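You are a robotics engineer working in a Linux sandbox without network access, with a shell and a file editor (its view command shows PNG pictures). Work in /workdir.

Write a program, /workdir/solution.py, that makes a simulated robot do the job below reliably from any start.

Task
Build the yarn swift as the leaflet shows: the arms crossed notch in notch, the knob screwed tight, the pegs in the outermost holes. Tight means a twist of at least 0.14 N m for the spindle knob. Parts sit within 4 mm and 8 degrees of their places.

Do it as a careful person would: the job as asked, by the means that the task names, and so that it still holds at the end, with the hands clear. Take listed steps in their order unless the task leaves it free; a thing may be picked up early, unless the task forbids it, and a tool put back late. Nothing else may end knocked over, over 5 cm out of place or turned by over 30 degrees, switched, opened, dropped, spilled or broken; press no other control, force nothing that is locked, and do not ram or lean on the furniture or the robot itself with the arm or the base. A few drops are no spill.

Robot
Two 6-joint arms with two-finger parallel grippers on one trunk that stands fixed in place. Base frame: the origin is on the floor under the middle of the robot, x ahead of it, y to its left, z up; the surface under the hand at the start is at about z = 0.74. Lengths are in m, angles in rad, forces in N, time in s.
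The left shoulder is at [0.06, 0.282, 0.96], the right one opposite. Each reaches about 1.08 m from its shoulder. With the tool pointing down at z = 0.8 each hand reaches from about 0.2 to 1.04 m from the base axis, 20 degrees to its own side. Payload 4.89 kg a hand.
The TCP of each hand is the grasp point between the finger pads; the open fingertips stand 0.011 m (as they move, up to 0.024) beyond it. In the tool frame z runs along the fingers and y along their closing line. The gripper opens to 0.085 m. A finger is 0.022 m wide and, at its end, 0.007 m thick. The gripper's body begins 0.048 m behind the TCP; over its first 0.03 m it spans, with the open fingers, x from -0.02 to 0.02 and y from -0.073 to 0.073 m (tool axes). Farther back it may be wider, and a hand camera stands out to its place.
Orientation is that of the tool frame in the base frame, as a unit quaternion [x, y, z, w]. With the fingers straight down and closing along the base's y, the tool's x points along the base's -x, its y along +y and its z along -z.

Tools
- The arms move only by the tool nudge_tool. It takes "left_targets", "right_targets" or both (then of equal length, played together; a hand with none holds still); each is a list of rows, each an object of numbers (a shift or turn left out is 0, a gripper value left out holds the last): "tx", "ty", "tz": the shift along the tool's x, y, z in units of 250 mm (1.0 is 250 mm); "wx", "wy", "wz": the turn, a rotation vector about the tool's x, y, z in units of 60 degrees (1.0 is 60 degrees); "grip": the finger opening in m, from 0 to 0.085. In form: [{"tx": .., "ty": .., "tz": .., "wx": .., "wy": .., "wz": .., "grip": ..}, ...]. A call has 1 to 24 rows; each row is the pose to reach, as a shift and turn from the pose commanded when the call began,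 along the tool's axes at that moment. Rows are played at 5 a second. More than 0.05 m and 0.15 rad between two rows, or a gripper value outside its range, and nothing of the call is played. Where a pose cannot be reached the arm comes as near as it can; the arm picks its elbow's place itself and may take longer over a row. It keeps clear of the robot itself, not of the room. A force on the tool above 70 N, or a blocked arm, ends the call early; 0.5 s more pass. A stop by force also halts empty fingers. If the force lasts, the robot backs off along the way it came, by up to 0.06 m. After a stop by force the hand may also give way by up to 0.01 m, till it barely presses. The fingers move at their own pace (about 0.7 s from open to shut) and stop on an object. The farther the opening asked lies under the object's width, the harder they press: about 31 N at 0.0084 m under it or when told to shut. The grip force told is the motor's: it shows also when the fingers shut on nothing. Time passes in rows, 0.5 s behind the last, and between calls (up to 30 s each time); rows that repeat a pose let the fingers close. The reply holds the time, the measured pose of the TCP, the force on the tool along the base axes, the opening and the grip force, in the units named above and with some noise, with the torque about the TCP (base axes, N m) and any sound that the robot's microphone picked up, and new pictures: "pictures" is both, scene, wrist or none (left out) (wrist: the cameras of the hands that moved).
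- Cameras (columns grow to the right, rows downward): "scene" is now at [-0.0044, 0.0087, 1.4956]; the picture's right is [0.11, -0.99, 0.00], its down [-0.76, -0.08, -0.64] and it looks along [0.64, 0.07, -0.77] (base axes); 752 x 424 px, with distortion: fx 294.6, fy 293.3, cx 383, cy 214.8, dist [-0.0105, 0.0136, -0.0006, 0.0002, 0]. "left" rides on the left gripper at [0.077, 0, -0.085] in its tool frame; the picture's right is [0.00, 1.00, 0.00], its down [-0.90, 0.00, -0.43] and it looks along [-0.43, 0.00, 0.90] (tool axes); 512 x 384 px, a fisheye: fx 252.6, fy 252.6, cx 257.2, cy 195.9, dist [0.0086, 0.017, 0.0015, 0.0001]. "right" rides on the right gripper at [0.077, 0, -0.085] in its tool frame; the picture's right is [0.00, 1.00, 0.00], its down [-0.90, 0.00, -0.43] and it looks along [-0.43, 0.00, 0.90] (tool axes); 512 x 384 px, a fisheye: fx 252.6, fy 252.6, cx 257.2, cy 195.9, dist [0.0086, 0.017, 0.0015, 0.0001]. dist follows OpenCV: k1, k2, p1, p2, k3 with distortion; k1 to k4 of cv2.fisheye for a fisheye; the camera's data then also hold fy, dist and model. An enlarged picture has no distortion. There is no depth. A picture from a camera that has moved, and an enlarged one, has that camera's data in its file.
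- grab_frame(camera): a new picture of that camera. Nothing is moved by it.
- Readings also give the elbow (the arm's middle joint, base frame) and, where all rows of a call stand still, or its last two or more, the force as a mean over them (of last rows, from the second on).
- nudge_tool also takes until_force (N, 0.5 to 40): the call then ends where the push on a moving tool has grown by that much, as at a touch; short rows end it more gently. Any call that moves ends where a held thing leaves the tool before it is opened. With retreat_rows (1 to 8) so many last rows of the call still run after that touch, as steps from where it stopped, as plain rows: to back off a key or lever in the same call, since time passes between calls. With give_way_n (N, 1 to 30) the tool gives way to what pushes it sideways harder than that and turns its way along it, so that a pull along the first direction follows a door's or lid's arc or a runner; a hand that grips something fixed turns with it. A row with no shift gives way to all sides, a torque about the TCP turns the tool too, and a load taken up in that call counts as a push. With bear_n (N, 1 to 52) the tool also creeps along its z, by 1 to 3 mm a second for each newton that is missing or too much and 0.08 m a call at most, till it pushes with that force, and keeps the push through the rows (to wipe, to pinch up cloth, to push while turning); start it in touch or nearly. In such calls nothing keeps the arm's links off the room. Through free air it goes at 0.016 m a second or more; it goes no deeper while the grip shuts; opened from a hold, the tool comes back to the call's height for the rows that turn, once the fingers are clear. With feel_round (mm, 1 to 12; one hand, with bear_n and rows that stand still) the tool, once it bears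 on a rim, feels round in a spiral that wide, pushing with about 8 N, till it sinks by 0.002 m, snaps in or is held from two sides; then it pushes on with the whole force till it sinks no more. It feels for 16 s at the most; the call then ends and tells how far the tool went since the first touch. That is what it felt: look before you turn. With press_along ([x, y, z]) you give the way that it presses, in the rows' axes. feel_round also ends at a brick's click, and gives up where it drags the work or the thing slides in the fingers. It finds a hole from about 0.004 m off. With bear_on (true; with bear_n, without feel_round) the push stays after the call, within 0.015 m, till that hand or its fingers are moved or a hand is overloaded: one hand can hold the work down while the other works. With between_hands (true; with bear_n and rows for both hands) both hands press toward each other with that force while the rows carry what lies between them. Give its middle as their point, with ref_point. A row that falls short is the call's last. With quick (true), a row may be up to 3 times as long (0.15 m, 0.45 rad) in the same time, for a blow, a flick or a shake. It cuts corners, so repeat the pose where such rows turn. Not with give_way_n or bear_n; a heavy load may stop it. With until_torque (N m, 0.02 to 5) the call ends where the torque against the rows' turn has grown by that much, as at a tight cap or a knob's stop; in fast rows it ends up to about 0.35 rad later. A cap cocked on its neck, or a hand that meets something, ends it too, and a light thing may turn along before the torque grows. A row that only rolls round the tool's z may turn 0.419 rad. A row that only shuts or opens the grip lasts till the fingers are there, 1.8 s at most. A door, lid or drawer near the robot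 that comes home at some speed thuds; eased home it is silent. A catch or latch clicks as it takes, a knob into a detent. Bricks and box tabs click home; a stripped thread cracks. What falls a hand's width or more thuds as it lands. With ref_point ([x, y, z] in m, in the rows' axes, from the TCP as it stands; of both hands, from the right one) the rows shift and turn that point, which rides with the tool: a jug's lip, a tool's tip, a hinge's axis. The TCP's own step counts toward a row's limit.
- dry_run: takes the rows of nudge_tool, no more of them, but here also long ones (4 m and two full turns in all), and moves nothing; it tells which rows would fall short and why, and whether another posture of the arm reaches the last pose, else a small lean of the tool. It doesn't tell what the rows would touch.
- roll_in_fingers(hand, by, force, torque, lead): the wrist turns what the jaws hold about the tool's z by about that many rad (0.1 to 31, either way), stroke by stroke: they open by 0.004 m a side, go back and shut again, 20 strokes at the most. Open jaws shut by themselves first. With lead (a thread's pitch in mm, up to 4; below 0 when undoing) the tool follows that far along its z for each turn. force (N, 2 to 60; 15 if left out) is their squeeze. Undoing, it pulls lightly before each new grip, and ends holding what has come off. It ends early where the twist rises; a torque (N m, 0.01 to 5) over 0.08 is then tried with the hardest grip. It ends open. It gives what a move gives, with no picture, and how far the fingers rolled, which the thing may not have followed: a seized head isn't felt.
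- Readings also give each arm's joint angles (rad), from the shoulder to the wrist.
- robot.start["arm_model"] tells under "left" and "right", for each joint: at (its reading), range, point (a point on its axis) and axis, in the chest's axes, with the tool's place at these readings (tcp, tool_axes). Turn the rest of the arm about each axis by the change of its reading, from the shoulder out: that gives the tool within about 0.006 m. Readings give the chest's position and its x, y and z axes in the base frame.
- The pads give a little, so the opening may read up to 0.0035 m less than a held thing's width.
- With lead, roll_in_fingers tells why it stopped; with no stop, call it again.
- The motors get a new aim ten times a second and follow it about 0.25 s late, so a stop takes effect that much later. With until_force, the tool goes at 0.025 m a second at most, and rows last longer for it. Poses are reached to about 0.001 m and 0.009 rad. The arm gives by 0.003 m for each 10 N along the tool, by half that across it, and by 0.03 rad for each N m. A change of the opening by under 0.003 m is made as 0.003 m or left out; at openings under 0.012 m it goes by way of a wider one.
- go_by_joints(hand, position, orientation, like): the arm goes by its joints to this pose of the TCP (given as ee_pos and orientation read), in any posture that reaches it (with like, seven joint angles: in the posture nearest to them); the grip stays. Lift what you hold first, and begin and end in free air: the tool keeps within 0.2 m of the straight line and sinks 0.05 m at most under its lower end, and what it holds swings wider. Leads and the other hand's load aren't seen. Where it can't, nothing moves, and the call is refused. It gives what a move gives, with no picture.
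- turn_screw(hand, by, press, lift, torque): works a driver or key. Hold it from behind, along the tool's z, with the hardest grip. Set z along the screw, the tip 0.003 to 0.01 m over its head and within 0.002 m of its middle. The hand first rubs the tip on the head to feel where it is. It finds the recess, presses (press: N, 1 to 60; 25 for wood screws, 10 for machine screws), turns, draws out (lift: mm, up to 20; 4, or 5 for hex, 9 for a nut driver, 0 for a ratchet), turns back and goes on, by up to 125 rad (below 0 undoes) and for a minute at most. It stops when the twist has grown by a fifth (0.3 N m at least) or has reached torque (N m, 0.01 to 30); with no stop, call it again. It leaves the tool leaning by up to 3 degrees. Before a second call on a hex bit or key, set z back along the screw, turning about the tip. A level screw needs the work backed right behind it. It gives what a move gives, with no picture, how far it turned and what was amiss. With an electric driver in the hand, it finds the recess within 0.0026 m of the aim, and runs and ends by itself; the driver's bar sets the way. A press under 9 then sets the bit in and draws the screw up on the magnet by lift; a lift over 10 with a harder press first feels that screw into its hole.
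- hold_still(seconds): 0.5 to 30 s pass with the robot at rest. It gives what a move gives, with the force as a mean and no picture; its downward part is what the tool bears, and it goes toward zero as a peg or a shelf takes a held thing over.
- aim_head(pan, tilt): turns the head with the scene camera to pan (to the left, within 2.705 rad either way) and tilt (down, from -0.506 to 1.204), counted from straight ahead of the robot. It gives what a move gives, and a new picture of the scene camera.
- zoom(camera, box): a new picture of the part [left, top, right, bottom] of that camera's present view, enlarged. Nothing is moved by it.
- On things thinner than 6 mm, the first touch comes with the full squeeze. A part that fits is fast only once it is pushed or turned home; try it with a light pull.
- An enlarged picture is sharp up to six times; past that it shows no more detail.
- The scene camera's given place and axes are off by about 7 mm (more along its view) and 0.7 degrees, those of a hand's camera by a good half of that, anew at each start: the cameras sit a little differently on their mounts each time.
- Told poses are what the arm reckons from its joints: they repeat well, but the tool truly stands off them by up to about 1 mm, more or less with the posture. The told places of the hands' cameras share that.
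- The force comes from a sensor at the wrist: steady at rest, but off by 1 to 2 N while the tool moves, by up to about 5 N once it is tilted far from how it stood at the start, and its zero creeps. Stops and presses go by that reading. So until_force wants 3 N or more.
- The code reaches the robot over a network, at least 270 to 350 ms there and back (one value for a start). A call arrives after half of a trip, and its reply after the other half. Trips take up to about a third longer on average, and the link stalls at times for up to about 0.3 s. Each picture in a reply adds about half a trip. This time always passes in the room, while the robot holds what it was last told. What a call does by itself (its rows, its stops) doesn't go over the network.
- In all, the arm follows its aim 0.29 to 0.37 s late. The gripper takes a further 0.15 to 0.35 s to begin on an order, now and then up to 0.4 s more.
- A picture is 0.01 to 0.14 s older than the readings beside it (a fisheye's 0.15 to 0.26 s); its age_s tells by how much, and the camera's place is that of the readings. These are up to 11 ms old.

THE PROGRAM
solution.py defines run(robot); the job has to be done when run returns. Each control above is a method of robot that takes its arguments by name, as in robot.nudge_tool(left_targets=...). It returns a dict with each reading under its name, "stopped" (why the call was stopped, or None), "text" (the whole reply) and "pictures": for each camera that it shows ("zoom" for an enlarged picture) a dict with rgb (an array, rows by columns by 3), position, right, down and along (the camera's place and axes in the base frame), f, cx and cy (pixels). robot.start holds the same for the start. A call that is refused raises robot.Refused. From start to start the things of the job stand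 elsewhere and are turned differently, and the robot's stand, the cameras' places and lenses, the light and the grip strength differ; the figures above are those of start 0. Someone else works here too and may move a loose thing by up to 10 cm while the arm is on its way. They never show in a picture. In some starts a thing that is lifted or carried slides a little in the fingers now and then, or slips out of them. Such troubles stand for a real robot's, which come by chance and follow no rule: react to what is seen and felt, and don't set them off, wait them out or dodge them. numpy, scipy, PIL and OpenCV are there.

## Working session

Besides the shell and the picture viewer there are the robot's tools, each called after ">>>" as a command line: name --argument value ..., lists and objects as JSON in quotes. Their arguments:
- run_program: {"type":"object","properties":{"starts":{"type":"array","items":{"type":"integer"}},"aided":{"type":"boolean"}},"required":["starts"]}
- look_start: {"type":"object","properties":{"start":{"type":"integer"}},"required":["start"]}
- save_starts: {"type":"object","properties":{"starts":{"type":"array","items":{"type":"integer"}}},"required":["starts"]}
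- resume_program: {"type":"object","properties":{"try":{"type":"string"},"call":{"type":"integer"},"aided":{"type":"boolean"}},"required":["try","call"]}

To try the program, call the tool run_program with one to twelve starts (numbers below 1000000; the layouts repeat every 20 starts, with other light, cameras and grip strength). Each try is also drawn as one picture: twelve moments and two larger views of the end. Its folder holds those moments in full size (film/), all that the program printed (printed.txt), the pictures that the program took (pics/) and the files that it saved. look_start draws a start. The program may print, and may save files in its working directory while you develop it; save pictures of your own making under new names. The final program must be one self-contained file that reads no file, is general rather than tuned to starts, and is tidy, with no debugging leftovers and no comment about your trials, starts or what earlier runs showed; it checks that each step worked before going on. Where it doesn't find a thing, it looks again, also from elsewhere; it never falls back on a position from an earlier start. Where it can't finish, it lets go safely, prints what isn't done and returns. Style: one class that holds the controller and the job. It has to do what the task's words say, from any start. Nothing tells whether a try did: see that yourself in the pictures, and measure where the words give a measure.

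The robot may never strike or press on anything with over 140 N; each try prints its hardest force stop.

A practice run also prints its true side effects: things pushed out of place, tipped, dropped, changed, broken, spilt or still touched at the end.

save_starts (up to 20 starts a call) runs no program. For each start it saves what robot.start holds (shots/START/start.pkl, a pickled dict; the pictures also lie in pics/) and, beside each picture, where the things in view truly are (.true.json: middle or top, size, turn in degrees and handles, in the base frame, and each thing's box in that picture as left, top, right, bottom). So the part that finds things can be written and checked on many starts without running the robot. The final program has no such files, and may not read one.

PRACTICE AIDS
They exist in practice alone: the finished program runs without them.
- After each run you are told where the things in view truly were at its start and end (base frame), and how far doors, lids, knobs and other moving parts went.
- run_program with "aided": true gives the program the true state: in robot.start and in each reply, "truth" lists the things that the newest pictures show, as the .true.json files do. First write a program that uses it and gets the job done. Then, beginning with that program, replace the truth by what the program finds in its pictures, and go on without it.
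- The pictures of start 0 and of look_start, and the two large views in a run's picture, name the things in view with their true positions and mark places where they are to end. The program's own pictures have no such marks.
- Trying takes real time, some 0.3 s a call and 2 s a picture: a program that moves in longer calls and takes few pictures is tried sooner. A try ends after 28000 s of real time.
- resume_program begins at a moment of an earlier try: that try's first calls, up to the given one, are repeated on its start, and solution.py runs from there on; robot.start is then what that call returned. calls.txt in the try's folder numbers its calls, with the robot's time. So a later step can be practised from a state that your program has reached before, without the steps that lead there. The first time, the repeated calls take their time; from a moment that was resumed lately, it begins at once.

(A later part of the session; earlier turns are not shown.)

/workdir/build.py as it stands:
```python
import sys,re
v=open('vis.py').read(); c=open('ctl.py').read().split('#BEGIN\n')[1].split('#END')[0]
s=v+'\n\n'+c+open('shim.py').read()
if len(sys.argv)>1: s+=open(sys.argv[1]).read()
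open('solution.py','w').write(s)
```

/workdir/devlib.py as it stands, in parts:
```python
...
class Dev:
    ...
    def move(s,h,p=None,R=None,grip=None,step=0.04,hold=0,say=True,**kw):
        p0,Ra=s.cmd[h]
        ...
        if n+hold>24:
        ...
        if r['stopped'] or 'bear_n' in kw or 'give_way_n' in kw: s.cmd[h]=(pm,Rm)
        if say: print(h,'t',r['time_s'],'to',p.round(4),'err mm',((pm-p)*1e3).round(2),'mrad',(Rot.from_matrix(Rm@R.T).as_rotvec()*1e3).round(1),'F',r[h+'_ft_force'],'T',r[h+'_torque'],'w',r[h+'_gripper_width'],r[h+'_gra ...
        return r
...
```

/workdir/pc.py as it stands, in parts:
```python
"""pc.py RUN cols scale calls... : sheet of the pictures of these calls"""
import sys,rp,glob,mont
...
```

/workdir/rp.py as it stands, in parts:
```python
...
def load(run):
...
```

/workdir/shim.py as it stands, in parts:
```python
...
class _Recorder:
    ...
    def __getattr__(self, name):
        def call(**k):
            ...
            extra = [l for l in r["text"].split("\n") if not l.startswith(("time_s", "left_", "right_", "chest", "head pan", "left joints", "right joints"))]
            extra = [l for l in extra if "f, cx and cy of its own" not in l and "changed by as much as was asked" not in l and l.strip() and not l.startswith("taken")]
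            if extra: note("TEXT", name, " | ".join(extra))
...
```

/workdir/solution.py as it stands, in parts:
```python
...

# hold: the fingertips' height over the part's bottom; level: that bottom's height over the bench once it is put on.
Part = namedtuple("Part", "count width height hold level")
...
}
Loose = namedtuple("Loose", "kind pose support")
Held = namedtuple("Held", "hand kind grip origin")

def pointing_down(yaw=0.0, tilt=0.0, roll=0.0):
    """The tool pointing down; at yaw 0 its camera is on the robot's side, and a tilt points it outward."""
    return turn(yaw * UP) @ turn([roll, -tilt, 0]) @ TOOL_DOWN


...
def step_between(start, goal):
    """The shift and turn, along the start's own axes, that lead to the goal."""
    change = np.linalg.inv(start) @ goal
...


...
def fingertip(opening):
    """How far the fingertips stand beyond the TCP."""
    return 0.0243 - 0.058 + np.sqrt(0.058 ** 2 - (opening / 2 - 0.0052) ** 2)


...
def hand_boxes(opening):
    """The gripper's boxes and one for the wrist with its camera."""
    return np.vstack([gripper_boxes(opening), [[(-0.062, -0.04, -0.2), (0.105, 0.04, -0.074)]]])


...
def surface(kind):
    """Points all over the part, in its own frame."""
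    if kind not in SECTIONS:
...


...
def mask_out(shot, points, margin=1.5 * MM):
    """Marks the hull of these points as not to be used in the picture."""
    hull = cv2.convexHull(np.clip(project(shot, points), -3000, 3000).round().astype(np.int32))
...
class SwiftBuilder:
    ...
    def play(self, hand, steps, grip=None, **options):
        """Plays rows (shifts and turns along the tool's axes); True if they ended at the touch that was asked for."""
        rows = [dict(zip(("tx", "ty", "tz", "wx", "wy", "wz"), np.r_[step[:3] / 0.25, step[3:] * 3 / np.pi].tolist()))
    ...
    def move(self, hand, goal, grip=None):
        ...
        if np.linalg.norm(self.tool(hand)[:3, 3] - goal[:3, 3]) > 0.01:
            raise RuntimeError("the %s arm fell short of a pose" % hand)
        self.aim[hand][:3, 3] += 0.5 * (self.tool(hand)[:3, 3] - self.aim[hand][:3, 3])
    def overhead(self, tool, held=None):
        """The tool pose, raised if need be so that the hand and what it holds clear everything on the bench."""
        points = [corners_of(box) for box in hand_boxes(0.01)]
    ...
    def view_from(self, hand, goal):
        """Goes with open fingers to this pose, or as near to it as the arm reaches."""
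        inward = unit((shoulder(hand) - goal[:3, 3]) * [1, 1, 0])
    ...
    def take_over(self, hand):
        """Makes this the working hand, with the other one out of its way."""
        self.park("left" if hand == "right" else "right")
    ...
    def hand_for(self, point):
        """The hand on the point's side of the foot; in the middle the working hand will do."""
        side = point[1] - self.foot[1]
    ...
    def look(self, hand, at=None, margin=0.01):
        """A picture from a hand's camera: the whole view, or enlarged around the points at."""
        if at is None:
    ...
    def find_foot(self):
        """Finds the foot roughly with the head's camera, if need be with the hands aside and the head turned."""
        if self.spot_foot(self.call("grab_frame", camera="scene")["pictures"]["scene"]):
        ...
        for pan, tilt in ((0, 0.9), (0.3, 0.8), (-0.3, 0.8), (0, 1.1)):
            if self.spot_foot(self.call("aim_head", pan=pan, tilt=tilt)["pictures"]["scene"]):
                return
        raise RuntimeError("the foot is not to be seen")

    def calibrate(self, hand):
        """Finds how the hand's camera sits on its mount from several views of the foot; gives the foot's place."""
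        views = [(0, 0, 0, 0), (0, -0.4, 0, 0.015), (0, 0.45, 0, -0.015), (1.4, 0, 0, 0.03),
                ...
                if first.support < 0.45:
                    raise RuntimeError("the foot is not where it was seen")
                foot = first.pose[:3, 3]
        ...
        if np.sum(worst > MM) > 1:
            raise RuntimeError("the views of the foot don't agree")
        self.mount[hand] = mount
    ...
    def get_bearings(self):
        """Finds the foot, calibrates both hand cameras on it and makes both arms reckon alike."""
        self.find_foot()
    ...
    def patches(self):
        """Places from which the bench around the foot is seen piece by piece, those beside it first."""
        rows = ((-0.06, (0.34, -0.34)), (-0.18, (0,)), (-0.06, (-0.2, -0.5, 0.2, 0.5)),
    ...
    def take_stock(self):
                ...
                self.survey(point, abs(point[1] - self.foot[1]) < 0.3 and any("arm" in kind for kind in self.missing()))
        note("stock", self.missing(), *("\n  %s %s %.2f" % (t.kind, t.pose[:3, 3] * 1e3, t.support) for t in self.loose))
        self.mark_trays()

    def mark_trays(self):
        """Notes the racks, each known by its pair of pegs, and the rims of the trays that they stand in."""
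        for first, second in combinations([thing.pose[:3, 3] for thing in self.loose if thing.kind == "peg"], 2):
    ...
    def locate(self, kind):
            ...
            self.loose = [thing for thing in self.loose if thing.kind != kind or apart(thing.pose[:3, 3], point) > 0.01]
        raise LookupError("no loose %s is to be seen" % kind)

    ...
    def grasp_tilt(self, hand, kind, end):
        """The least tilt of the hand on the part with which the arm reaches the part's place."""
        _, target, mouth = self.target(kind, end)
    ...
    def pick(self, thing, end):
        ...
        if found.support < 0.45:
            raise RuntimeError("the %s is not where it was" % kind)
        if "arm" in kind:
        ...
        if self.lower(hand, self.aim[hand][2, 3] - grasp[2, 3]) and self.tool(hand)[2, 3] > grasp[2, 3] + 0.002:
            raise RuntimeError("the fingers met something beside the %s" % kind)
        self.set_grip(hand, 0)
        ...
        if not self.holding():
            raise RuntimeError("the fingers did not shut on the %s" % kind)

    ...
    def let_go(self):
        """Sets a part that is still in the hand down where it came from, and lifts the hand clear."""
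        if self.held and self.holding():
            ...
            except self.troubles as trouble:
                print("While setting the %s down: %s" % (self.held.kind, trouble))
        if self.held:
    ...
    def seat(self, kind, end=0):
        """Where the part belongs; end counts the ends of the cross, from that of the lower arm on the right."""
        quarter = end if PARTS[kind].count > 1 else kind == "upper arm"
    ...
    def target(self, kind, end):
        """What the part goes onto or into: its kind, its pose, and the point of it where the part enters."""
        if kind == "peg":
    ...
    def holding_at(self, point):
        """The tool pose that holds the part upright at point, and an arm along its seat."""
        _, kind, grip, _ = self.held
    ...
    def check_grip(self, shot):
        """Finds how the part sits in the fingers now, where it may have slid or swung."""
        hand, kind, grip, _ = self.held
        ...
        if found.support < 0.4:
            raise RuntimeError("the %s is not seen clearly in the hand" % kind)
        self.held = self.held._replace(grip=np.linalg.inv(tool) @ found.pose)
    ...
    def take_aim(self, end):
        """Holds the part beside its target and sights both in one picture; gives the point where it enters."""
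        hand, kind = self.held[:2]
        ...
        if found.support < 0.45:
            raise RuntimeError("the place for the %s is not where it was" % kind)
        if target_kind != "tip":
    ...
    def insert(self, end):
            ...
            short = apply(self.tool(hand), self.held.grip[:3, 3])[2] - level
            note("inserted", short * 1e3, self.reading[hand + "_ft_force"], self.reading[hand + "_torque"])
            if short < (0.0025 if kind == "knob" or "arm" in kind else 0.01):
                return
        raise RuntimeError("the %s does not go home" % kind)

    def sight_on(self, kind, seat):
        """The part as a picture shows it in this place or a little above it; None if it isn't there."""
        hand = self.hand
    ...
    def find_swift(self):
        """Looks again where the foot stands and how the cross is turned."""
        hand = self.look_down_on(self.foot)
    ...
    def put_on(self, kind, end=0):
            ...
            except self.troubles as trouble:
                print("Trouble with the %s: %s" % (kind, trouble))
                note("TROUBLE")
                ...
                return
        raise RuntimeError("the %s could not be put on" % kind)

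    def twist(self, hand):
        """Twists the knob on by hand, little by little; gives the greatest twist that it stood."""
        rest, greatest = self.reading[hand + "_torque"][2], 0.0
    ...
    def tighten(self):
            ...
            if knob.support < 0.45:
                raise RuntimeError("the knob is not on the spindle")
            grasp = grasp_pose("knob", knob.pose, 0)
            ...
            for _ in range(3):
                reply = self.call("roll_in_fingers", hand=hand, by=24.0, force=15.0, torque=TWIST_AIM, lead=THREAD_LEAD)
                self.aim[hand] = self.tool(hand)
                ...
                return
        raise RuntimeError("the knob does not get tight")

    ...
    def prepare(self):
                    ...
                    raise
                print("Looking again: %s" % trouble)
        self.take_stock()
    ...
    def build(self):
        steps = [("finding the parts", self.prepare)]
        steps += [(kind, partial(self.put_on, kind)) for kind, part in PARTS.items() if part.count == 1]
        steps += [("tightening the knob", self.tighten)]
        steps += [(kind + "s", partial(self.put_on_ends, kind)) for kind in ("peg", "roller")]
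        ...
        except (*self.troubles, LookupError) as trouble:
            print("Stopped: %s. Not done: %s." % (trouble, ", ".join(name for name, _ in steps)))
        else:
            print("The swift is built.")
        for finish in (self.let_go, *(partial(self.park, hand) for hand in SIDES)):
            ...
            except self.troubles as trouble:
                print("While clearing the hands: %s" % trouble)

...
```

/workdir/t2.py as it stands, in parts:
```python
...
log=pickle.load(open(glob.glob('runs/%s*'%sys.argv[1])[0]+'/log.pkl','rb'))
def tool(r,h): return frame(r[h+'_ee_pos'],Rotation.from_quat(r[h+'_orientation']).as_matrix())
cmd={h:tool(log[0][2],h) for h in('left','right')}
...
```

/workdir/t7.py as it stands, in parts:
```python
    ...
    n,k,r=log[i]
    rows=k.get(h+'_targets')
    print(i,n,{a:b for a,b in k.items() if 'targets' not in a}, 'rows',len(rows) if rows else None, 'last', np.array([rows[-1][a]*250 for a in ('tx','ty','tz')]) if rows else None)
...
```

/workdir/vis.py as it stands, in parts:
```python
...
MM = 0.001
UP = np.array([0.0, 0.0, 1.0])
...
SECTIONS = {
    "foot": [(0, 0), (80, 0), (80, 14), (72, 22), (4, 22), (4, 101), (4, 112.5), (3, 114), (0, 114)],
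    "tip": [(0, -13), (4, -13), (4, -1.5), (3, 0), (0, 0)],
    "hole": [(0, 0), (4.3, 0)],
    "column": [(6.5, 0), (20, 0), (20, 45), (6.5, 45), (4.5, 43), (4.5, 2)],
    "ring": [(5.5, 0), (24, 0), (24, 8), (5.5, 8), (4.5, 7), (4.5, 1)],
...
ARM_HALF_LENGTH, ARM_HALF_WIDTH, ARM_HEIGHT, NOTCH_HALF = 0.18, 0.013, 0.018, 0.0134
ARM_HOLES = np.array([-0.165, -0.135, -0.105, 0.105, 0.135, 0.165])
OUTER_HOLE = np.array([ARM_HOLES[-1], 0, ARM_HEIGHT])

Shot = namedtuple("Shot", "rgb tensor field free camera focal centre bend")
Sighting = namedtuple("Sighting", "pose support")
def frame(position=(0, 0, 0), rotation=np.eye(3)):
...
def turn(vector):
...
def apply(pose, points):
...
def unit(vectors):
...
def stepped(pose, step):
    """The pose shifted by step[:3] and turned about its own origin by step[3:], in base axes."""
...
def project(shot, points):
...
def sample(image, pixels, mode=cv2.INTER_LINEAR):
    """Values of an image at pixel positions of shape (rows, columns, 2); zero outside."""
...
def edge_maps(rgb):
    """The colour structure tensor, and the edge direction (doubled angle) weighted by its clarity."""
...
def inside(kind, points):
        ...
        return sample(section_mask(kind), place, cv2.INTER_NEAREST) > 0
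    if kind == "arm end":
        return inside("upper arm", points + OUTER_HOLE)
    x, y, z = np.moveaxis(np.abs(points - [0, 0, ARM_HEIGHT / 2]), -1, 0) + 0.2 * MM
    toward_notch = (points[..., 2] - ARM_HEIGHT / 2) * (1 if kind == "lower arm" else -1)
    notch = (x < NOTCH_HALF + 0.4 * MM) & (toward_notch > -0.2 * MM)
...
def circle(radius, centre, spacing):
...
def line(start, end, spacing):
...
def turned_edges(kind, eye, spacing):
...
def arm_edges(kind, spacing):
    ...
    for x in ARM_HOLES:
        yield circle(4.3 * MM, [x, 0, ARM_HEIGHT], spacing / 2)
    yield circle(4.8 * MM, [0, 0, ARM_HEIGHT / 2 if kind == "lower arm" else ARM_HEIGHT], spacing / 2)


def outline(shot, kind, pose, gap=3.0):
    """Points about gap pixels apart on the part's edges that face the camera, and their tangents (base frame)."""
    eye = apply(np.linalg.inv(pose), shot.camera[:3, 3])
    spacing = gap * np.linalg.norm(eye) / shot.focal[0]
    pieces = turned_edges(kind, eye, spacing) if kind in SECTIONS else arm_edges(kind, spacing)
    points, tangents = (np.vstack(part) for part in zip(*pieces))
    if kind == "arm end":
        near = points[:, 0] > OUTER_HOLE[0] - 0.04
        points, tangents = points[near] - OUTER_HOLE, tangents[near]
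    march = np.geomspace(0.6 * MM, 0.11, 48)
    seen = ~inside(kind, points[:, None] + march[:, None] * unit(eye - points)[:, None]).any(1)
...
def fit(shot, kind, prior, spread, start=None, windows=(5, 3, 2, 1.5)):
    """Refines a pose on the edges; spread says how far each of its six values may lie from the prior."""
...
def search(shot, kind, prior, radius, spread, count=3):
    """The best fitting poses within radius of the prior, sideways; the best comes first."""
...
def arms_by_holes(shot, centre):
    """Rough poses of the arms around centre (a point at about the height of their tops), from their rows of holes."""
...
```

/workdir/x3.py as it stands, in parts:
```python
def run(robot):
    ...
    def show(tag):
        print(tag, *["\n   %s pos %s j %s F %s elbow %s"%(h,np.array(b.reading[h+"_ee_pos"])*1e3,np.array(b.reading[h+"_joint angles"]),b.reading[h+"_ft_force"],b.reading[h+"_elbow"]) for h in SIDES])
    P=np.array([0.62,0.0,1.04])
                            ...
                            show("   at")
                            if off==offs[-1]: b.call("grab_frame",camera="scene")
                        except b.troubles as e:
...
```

```bash
cd /workdir && cut -c1-260 runs/011_start0/printed.txt | head -90; ls runs/011_start0/pics
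```

```text
az 0.45088367984075794
presented 0.0 
   left pos [ 550.3  400.1 1099.7] j [-0.24 -0.04  0.    1.72  1.68  1.57 -0.24] F [0.2, -0.1, 0.1] elbow [0.044, 0.4092, 1.385] 
   right pos [ 620.3   -0.5 1039.9] j [ 0.45  0.68  0.    1.99  4.25  1.57 -0.  ] F [1.7, 3.8, -2.9] elbow [0.2981, -0.297, 1.29]
try 0 (0, 0, 0.04) 1 25.83373190620327 model clearance 2.812166323856068
   touched False short [ 0.49 -0.1  -0.1   2.4  -1.5  -3.16]
   at 
   left pos [ 619.6   -0.3 1080.1] j [0.45 0.47 0.   1.14 1.61 1.57 0.9 ] F [-0.1, -0.2, 0.1] elbow [0.2322, 0.329, 1.3381] 
   right pos [ 620.3   -0.5 1039.9] j [ 0.45  0.68  0.    1.99  4.25  1.57 -0.  ] F [1.7, 3.8, -2.6] elbow [0.2981, -0.297, 1.29]
try 0 (0, 0, 0.04) 1 -64.16626809379673 model clearance 0.0
try 0 (0, 0, 0.025) 1 25.83373190620327 model clearance 0.0
try 0 (0, 0, 0.025) 1 -64.16626809379673 model clearance 0.0
presented 1.6 
   left pos [ 550.7  400.1 1150.2] j [-0.24 -0.05  0.    1.6   1.55  1.57 -0.24] F [0.0, -0.5, 0.5] elbow [0.042, 0.408, 1.385] 
   right pos [ 620.4   -0.4 1040. ] j [ 0.45  0.68  0.    1.99  4.25  1.57 -1.57] F [1.7, 3.7, -3.1] elbow [0.2988, -0.2969, 1.29]
try 1.5707963267948966 (0, 0.12, 0.013) 1 -64.16626809379673 model clearance 40.5647818034681
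   touched False short [ 0.22  0.21 -0.5   0.    0.   -1.02]
   at 
   left pos [ 567.8  108.3 1053.5] j [ 0.32  0.23  0.    1.54  1.77  1.57 -0.8 ] F [-0.1, -0.3, 0.2] elbow [0.149, 0.3829, 1.3741] 
   right pos [ 620.     0.6 1040.3] j [ 0.45  0.68  0.    1.99  4.25  1.57 -1.57] F [2.1, 3.9, -3.2] elbow [0.2982, -0.2972, 1.2901]
try 1.5707963267948966 (0, 0.12, 0.013) -1 115.83373190620327 model clearance 15.195684968314437
#17 TEXT nudge_tool left hand out of reach, approached as far as the arm can: row 17 (row 17: joint 3 at its end (1 is at the shoulder); short by 0.003 m and 0.017 rad)
   touched False short [-1.12  0.23  0.3   5.52  1.26 18.92]
   at 
   left pos [ 671.6 -107.1 1052.7] j [0.55 0.8  0.   0.67 1.48 1.57 2.55] F [-0.1, -0.4, 0.5] elbow [0.3169, 0.2558, 1.2561] 
   right pos [ 620.     0.6 1040.3] j [ 0.45  0.68  0.    1.99  4.25  1.57 -1.57] F [1.4, 4.2, -3.2] elbow [0.2982, -0.2972, 1.2901]
try 1.5707963267948966 (0, 0.07, 0.013) 1 -64.16626809379673 model clearance 11.593395954925038
#21 resync [-1.27  0.7   0.9   9.67 -1.06 18.39] [ 631.2  -20.8 1151.8]
   touched False short [ 0.4  -0.14 -0.1  -0.63  2.76  1.74]
   at 
   left pos [ 589.2   63.3 1053.1] j [ 0.38  0.33  0.    1.41  1.74  1.57 -0.74] F [-0.1, -0.2, 0.5] elbow [0.185, 0.362, 1.3619] 
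   right pos [ 620.     0.6 1040.3] j [ 0.45  0.68  0.    1.99  4.25  1.57 -1.57] F [1.4, 3.7, -2.9] elbow [0.2982, -0.2972, 1.2901]
try 1.5707963267948966 (0, 0.07, 0.013) -1 115.83373190620327 model clearance 11.648943466467786
#28 TEXT nudge_tool left hand out of reach, approached as far as the arm can: row 10 (row 10: joint 6 at its end (1 is at the shoulder); short by 0.005 m and 0.14 rad)
#28 resync [ -30.63    0.62    0.5     5.84   -6.07 -715.32] [ 636.6  -35.7 1152.5]
   trouble the left arm fell short of a pose [ -30.63    0.62  -99.5     5.84   -6.07 -715.32]
#29 TEXT nudge_tool left hand out of reach, approached as far as the arm can: row 4 (row 4: joint 3, 6 at its end (1 is at the shoulder); short by 0.004 m and 0.0 rad)
#30 TEXT nudge_tool left hand out of reach, approached as far as the arm can: row 2 (row 2: joint 6 at its end (1 is at the shoulder); short by 0.01 m and 0.07 rad)
#30 resync [  202.84   -83.44   -48.56     2.27     0.19 -1370.47] [ 634.   -33.2 1248.1]
TROUBLE the left arm fell short of a pose
 
   left pos [ 634.   -33.2 1248.1] j [ 0.49  0.79  0.    0.16  0.95  1.58 -3.06] F [-0.2, -0.4, 0.7] elbow [0.323, 0.2732, 1.26] 
   right pos [ 620.1    0.6 1040.3] j [ 0.45  0.68  0.    1.99  4.25  1.57 -1.57] F [1.7, 3.6, -3.5] elbow [0.2982, -0.2972, 1.2901]
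#32 TEXT nudge_tool right hand out of reach, approached as far as the arm can: row 10 (row 10: the arm would meet the other arm; short by 0.0 m and 0.122 rad)
#32 resync [   0.27   -0.09   -0.4     1.93 -492.77 -496.24] [ 619.8    0.2 1040.4]
presented -1.6 
   left pos [ 633.9  -33.2 1248.2] j [ 0.49  0.79  0.    0.15  0.95  1.58 -3.06] F [-0.5, -0.4, 0.5] elbow [0.3229, 0.273, 1.2599] 
   right pos [ 619.7   -0.5 1039.6] j [0.45 0.68 0.   1.99 4.25 1.58 1.57] F [1.5, 3.6, -3.1] elbow [0.299, -0.296, 1.2888]
try -1.5707963267948966 (0, 0, 0.03) 1 25.83373190620327 model clearance 5.883188913714064
#34 TEXT nudge_tool left hand out of reach, approached as far as the arm can: row 2 (row 2: joint 6 at its end (1 is at the shoulder); short by 0.003 m and 0.07 rad)
#34 resync [   18.51    -5.92   -38.74     9.32    -8.99 -1133.81] [ 633.2  -35.  1247.8]
   trouble the left arm fell short of a pose [    3.37   -37.25  -177.8      8.81   -15.99 -2277.83]
#35 TEXT nudge_tool left hand out of reach, approached as far as the arm can: row 1 (row 1: joint 3, 6 at its end (1 is at the shoulder); short by 0.009 m and 0.0 rad)
#35 resync [-1.38  0.94 93.69  5.56  7.   -2.01] [ 632.2  -34.1 1254.1]
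TROUBLE the left arm fell short of a pose
 
   left pos [ 632.2  -34.1 1254.1] j [ 0.49  0.84  0.    0.03  0.88  1.59 -3.06] F [-0.1, -0.8, 0.0] elbow [0.336, 0.264, 1.2438] 
   right pos [ 619.8   -0.6 1039.6] j [0.45 0.68 0.   1.99 4.25 1.58 1.57] F [1.6, 3.6, -3.1] elbow [0.299, -0.296, 1.2888]
000_left.json
000_left.png
000_right.json
000_right.png
000_scene.json
000_scene.png
036_scene.json
036_scene.png
```

View /workdir/runs/011_start0/film.png

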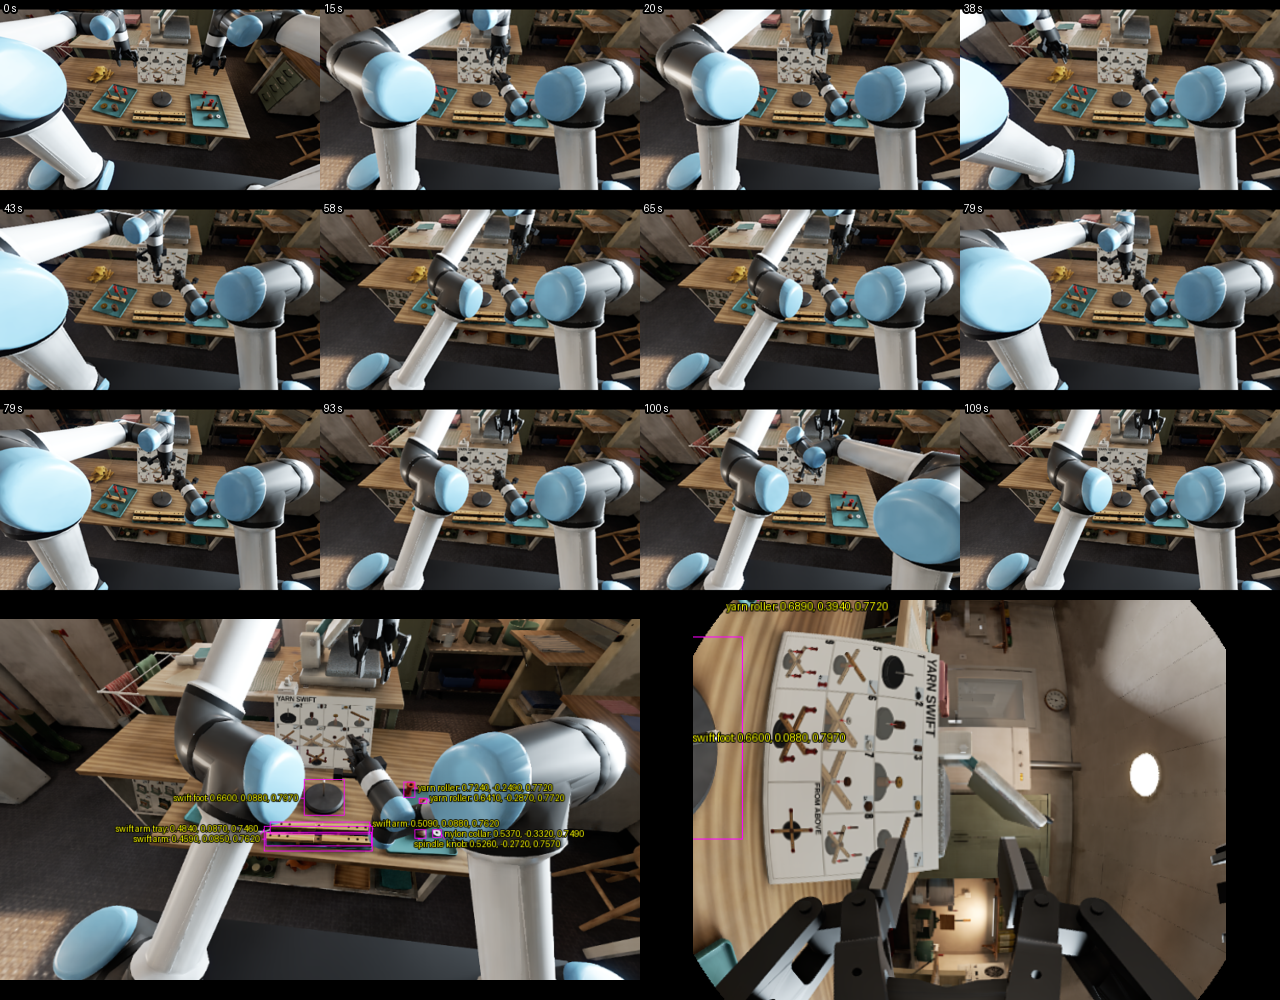

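```bash
cd /workdir && python3 - <<'EOF'
import cv2
im=cv2.imread('shots/0/pics/000_scene.png') if __import__('os').path.exists('shots/0/pics/000_scene.png') else None
import glob; print(glob.glob('shots/0/pics/*'))
f=[x for x in glob.glob('shots/0/pics/*scene.png')][0]
im=cv2.imread(f)[70:210,300:470]
cv2.imwrite('tmp/a.png',cv2.resize(im,None,fx=6,fy=6,interpolation=cv2.INTER_CUBIC))
EOF
```

```text
['shots/0/pics/000_scene.png', 'shots/0/pics/000_left.json', 'shots/0/pics/000_left.png', 'shots/0/pics/000_scene.json', 'shots/0/pics/000_scene.true.json', 'shots/0/pics/000_right.true.json', 'shots/0/pics/000_right.png', 'shots/0/pics/000_left.true.json', 'shots/0/pics/000_right.json']
```

View /workdir/tmp/a.png

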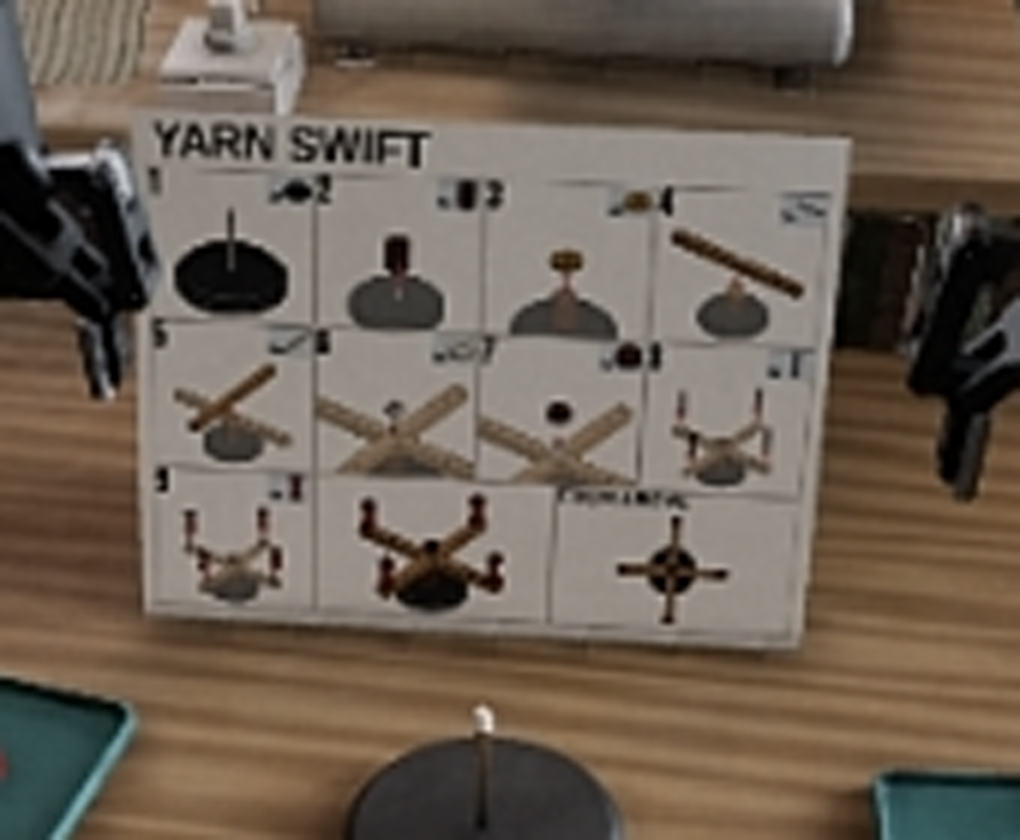

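```bash
cd /workdir && python3 - <<'EOF'
import json,numpy as np
from scipy.optimize import least_squares
j=json.load(open('shots/0/pics/000_scene.json')); print(j)
A=np.array([j['right'],j['down'],j['along']]).T; c=np.array(j['position'])
def ray(u,v):
    u=300+(u+.5)/6-.5; v=70+(v+.5)/6-.5
    return A@np.array([(u-j['cx'])/j['f'],(v-j['cy'])/j.get('fy',j['f']),1])
B=[c+r*(0.742-c[2])/r[2] for r in (ray(143,612),ray(800,650))]; print(B)
e=(B[0]-B[1])/np.linalg.norm(B[0]-B[1]); n=np.cross(e,[0,0,1])
def res(x):
    out=[]
    for b,r in zip(B,(ray(135,108),ray(851,140))):
        p=b+x[0]*n+[0,0,x[1]]-c; out+=list(np.cross(p/np.linalg.norm(p),r/np.linalg.norm(r)))
    return out
s=least_squares(res,[.1,.2]); print(s.x,n,np.degrees(np.arctan2(*s.x)),np.hypot(*s.x))
EOF
```

```text
{'position': [-0.0044, 0.0087, 1.4956], 'right': [0.1063, -0.9943, 0.0], 'down': [-0.7636, -0.0816, -0.6405], 'along': [0.6369, 0.0681, -0.7679], 'f': 294.6, 'cx': 383.0, 'cy': 214.8, 'fy': 293.3, 'dist': [-0.0105, 0.0136, -0.0006, 0.0002, 0], 'model': 'radial', 'age_s': 0.037}
[array([0.81005595, 0.32335676, 0.742     ]), array([ 0.81890873, -0.09009616,  0.742     ])]
[0.1584331  0.24909902] [ 0.99977085  0.02140692 -0.        ] 32.457363930209624 0.2952141074461984
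```

```bash
cd /workdir && python3 - <<'EOF'
s=open('vis.py').read()
def rep(a,b):
    global s
    assert s.count(a)==1,(s.count(a),a); s=s.replace(a,b)
rep('''OUTER_HOLE = np.array([ARM_HOLES[-1], 0, ARM_HEIGHT])
''','''# Short stretches of an arm: the arm, the stretch's origin on it, and how far it reaches either way.
STRETCHES = {
    "arm end": ("upper arm", np.array([ARM_HOLES[-1], 0, ARM_HEIGHT]), 0.04),
    "notch": ("lower arm", np.zeros(3), 0.03),
}
''')
rep('''    if kind == "arm end":
        return inside("upper arm", points + OUTER_HOLE)
''','')
rep('''        yield circle(4.3 * MM, [x, 0, ARM_HEIGHT], spacing / 2)
    yield circle(4.8 * MM, [0, 0, ARM_HEIGHT / 2 if kind == "lower arm" else ARM_HEIGHT], spacing / 2)
''','''        for z in (flat, notched):
            yield circle(4.3 * MM, [x, 0, z], spacing / 2)
    for z in (flat, ARM_HEIGHT / 2):
        yield circle(4.8 * MM, [0, 0, z], spacing / 2)
''')
rep('''    eye = apply(np.linalg.inv(pose), shot.camera[:3, 3])
    spacing = gap * np.linalg.norm(eye) / shot.focal[0]
    pieces = turned_edges(kind, eye, spacing) if kind in SECTIONS else arm_edges(kind, spacing)
    points, tangents = (np.vstack(part) for part in zip(*pieces))
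    if kind == "arm end":
        near = points[:, 0] > OUTER_HOLE[0] - 0.04
        points, tangents = points[near] - OUTER_HOLE, tangents[near]
    march''','''    spacing = gap * np.linalg.norm(pose[:3, 3] - shot.camera[:3, 3]) / shot.focal[0]
    kind, origin, reach = STRETCHES.get(kind, (kind, np.zeros(3), np.inf))
    pose = pose @ frame(-origin)
    eye = apply(np.linalg.inv(pose), shot.camera[:3, 3])
    pieces = turned_edges(kind, eye, spacing) if kind in SECTIONS else arm_edges(kind, spacing)
    points, tangents = (np.vstack(part) for part in zip(*pieces))
    near = np.abs(points[:, 0] - origin[0]) < reach
    points, tangents = points[near], tangents[near]
    march''')
open('vis.py','w').write(s)
EOF
cat > ctl.py <<'EOF'
from vis import *
#BEGIN
SIDES = {"left": 1, "right": -1}
OTHER = {"left": "right", "right": "left", "lower arm": "upper arm", "upper arm": "lower arm"}
TOOL_DOWN = np.diag([-1.0, 1.0, -1.0])
CAMERA_MOUNT = frame((0.077, 0, -0.085), Rotation.from_matrix(
    [[0, -0.9027, -0.4302], [1, 0, 0], [0, -0.4302, 0.9027]]).as_matrix())
WIDE_OPEN, SPARE = 0.085, 0.012
WORK_MIDDLE, MEETING_POINT = np.array([0.65, 0.0, 0.74]), np.array([0.6, 0.0, 1.07])
FOOT_HEIGHT, SPINDLE_HEIGHT, TRAY_FLOOR, SLEEPER_TOP, TENON = 0.022, 0.114, 0.005, 0.013, 0.016
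KNOB_HOME, THREAD_LEAD, TWIST_AIM, TWIST_LEAST = 0.1015, 1.25, 0.2, 0.16
PATCH = 0.14

# hold: the fingertips' height over the part's bottom; level: that bottom's height over the bench once it is put on;
# slack: how far short of that it may be let go; falls: the angles at which it can come to rest when it has toppled.
Part = namedtuple("Part", "count width height hold level slack falls")
PARTS = {
    "column": Part(1, 0.040, 0.045, 0.022, 0.022, 0.01, [np.pi / 2]),
    "ring": Part(1, 0.048, 0.008, 0.0015, 0.067, 0.01, [0.35]),
    "lower arm": Part(1, 0.026, 0.018, 0.002, 0.075, 0.0025, [np.pi / 2]),
    "upper arm": Part(1, 0.026, 0.018, 0.002, 0.075, 0.0025, [np.pi / 2]),
    "collar": Part(1, 0.028, 0.008, 0.0015, 0.093, 0.01, [0.5]),
    "knob": Part(1, 0.036, 0.024, 0.004, 0.109, 0.0025, [np.pi / 2, np.pi - 0.23]),
    "peg": Part(4, 0.012, 0.088, 0.060, 0.077, 0.0, [np.pi / 2 + 0.06]),
    "roller": Part(4, 0.032, 0.054, 0.036, 0.099, 0.01, [np.pi / 2]),
}
# Where a lying part is pinched so that the other hand finds room on it: (height along its axis, width there).
WAISTS = {"column": (0.008, 0.040), "knob": (0.011, 0.036), "peg": (0.038, 0.012), "roller": (0.018, 0.021)}

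Loose = namedtuple("Loose", "kind pose support")
Grasp = namedtuple("Grasp", "tool width cost")
Held = namedtuple("Held", "hand kind grip origin")


def pointing_down(yaw=0.0, tilt=0.0, roll=0.0):
    """The tool pointing down; at yaw 0 its camera is on the robot's side, and a tilt points it outward."""
    return turn(yaw * UP) @ turn([roll, -tilt, 0]) @ TOOL_DOWN


def swing(start, goal):
    """The least turn that brings one direction into another."""
    return Rotation.align_vectors([goal], [start])[0].as_matrix()


def heading(pose):
    return np.arctan2(pose[1, 0], pose[0, 0])


def wrapped(angle, period=2 * np.pi):
    return (angle + period / 2) % period - period / 2


def step_between(start, goal):
    """The shift and turn, along the start's own axes, that lead to the goal."""
    change = np.linalg.inv(start) @ goal
    return np.r_[change[:3, 3], Rotation.from_matrix(change[:3, :3]).as_rotvec()]


def raised(pose, height):
    return frame(height * UP) @ pose


def apart(first, second):
    """The distance between points along the bench."""
    return np.linalg.norm((first - second)[..., :2], axis=-1)


def shoulder(hand):
    return np.array([0.06, SIDES[hand] * 0.42, 0.96])


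def bearing(hand, point):
    """The direction of the plane in which the arm lies when its wrist is over the point."""
    way = point - shoulder(hand)
    return np.arctan2(way[1], way[0]) + SIDES[hand] * np.arcsin(0.134 / max(np.hypot(*way[:2]), 0.134))


def spin(hand, tool):
    """How far the wrist's last joint is turned from its middle."""
    _, _, z, w = Rotation.from_matrix(pointing_down(bearing(hand, tool[:3, 3])).T @ tool[:3, :3]).as_quat()
    return wrapped(2 * np.arctan2(z, w))


def reachable(hand, tool):
    """Whether upper arm and forearm span the way to the wrist, and the last joint turns far enough."""
    wrist = apply(tool, (0, 0, -0.242))
    normal, way = turn(bearing(hand, wrist) * UP)[:, 1], wrist - shoulder(hand)
    span = way - normal * (normal @ way) - 0.1 * unit(np.cross(tool[:3, 2], normal))
    return 0.2 < np.linalg.norm(span) < 0.805 and abs(spin(hand, tool)) < 3.0


def fingertip(opening):
    """How far the fingertips stand beyond the TCP."""
    return 0.0243 - 0.058 + np.sqrt(0.058 ** 2 - (opening / 2 - 0.0052) ** 2)


def gripper_boxes(opening):
    """The gripper as boxes (lowest corner, highest corner) in the tool frame."""
    gap, tip = opening / 2, fingertip(opening)
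    finger = np.array([[(-0.011, gap, tip - 0.040), (0.011, gap + 0.0075, tip)],
                       [(-0.008, gap, tip - 0.040), (0.008, gap + 0.015, tip - 0.006)],
                       [(-0.020, gap, tip - 0.066), (0.020, gap + 0.031, tip - 0.038)],
                       [(-0.020, 0, -0.090), (0.020, 0.075, tip - 0.065)]])
    return np.vstack([finger, np.sort(finger * [1, -1, 1], axis=1)])


def hand_boxes(opening):
    """The gripper's boxes and one for the wrist with its camera."""
    return np.vstack([gripper_boxes(opening), [[(-0.062, -0.04, -0.2), (0.105, 0.04, -0.074)]]])


def corners_of(box):
    return np.stack(np.meshgrid(*np.transpose(box)), -1).reshape(-1, 3)


def filled(box, spacing=0.004):
    axes = [np.linspace(low, high, 2 + int((high - low) / spacing)) for low, high in np.transpose(box)]
    return np.stack(np.meshgrid(*axes), -1).reshape(-1, 3)


def lowest(tool, opening):
    """The height of the hand's lowest corner."""
    return apply(tool, np.vstack([corners_of(box) for box in hand_boxes(opening)]))[:, 2].min()


def room(grasp, points):
    """The least distance between the hand, opened for the grasp, and these points."""
    boxes, local = hand_boxes(grasp.width + SPARE), apply(np.linalg.inv(grasp.tool), points)[:, None]
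    gaps = np.maximum(np.maximum(boxes[:, 0] - local, local - boxes[:, 1]), 0)
    return np.linalg.norm(gaps, axis=2).min(initial=0.012)


@lru_cache(None)
def surface(kind):
    """Points all over the part, in its own frame."""
    if kind not in SECTIONS:
        return filled([(-ARM_HALF_LENGTH, -ARM_HALF_WIDTH, 0), (ARM_HALF_LENGTH, ARM_HALF_WIDTH, ARM_HEIGHT)], 0.006)
    corners = np.array(SECTIONS[kind]) * MM
    profile = np.vstack([corners, *(line((r0, 0, z0), (r1, 0, z1), 0.005)[0][:, ::2]
                                    for (r0, z0), (r1, z1) in zip(corners, corners[1:]))])
    return np.vstack([circle(radius, height * UP, 0.004)[0] for radius, height in profile])


def body(kind, pose):
    """The points of the part where the hand works on it: of an arm, only those of its middle."""
    points = surface(kind)
    return apply(pose, points[np.abs(points[:, 0]) < 0.045] if "arm" in kind else points)


def middle_of(kind, pose):
    return apply(pose, PARTS[kind].height / 2 * UP)


def flipped(kind, pose):
    """The pose turned upside down in its place; either arm, turned so, is the other arm."""
    return pose @ frame(PARTS[kind].height * UP, turn([np.pi, 0, 0]))


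def resting(kind, rotation, spot):
    """The pose in which the part, turned like this, rests on the spot."""
    pose = frame(rotation=rotation)
    return frame(spot - np.r_[middle_of(kind, pose)[:2], body(kind, pose)[:, 2].min()], rotation)


def grasp_pose(kind, pose, yaw, tilt=0.0):
    """The tool on a standing turned part, in line with its axis or tilted away from it."""
    part, rotation = PARTS[kind], swing(UP, pose[:3, 2]) @ pointing_down(yaw, tilt)
    return frame(apply(pose, (part.hold + 0.014) * UP) + rotation[:, 2] * (0.014 - fingertip(part.width)), rotation)


def pinch(point, up, camera_side, width, depth, cost=0.0):
    """The grasp that comes down against up and brings the fingertips depth beyond the point."""
    rotation = np.c_[camera_side, np.cross(camera_side, up), -up]
    return Grasp(frame(point + (fingertip(width) - depth) * up, rotation), width, cost)


def grasps(kind, pose, tilt):
    """The ways to take the part from above as it stands or lies; a cost counts like that much less room."""
    part, axis, middle = PARTS[kind], pose[:3, 2], middle_of(kind, pose)
    standing = abs(axis[2]) > 0.7
    if "arm" in kind:
        face, width, height = (axis, part.width, part.height) if standing else (pose[:3, 1], part.height, part.width)
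        up, full = face * np.sign(face[2]), part.height - part.hold
        return [pinch(middle + height / 2 * up - offset * along, up, along, width, depth, 1.3 * (full - depth) + offset / 9)
                for along in (pose[:3, 0], -pose[:3, 0]) for offset in (0.035, 0.07) for depth in (full, 0.011, 0.007)]
    if standing:
        pose = pose if axis[2] > 0 else flipped(kind, pose)
        return [Grasp(grasp_pose(kind, pose, yaw, tilt), part.width, 0.0) for yaw in np.radians(np.arange(-180, 180, 5))]
    side = unit(np.cross(axis, UP))
    up, ways = np.cross(side, axis), []
    if kind in WAISTS:
        height, width = WAISTS[kind]
        ways.append(pinch(apply(pose, height * UP), up, -axis, width, 0.006))
    if kind not in ("knob", "peg"):
        ways += [pinch(middle, up, camera_side, part.height, 0.008, 0.005) for camera_side in (side, -side)]
    return ways


def just_above(kind, pose, grasp):
    """The grasp's tool pose, raised till the open fingers clear the part."""
    return raised(grasp.tool, body(kind, pose)[:, 2].max() + 0.004 - lowest(grasp.tool, grasp.width))


def mask_out(shot, points, margin=1.5 * MM):
    """Marks the hull of these points as not to be used in the picture."""
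    hull = cv2.convexHull(np.clip(project(shot, points), -3000, 3000).round().astype(np.int32))
    cv2.fillPoly(shot.free, [hull], 0)
    cv2.polylines(shot.free, [hull], True, 0, 1 + int(2 * margin * shot.focal[0] / 0.11))


def in_view(shot, points):
    return sample(shot.free, project(shot, points)[None], cv2.INTER_NEAREST).mean() > 0.4


def make_shot(picture, camera):
    rgb = picture["rgb"]
    centre = np.array([picture["cx"], picture["cy"]])
    bend = np.array(picture["dist"]) if picture.get("model") == "fisheye" else None
    free = np.zeros(rgb.shape[:2], np.uint8)
    free[3:-3, 3:-3] = 1
    if bend is not None:
        rows, columns = np.indices(free.shape)
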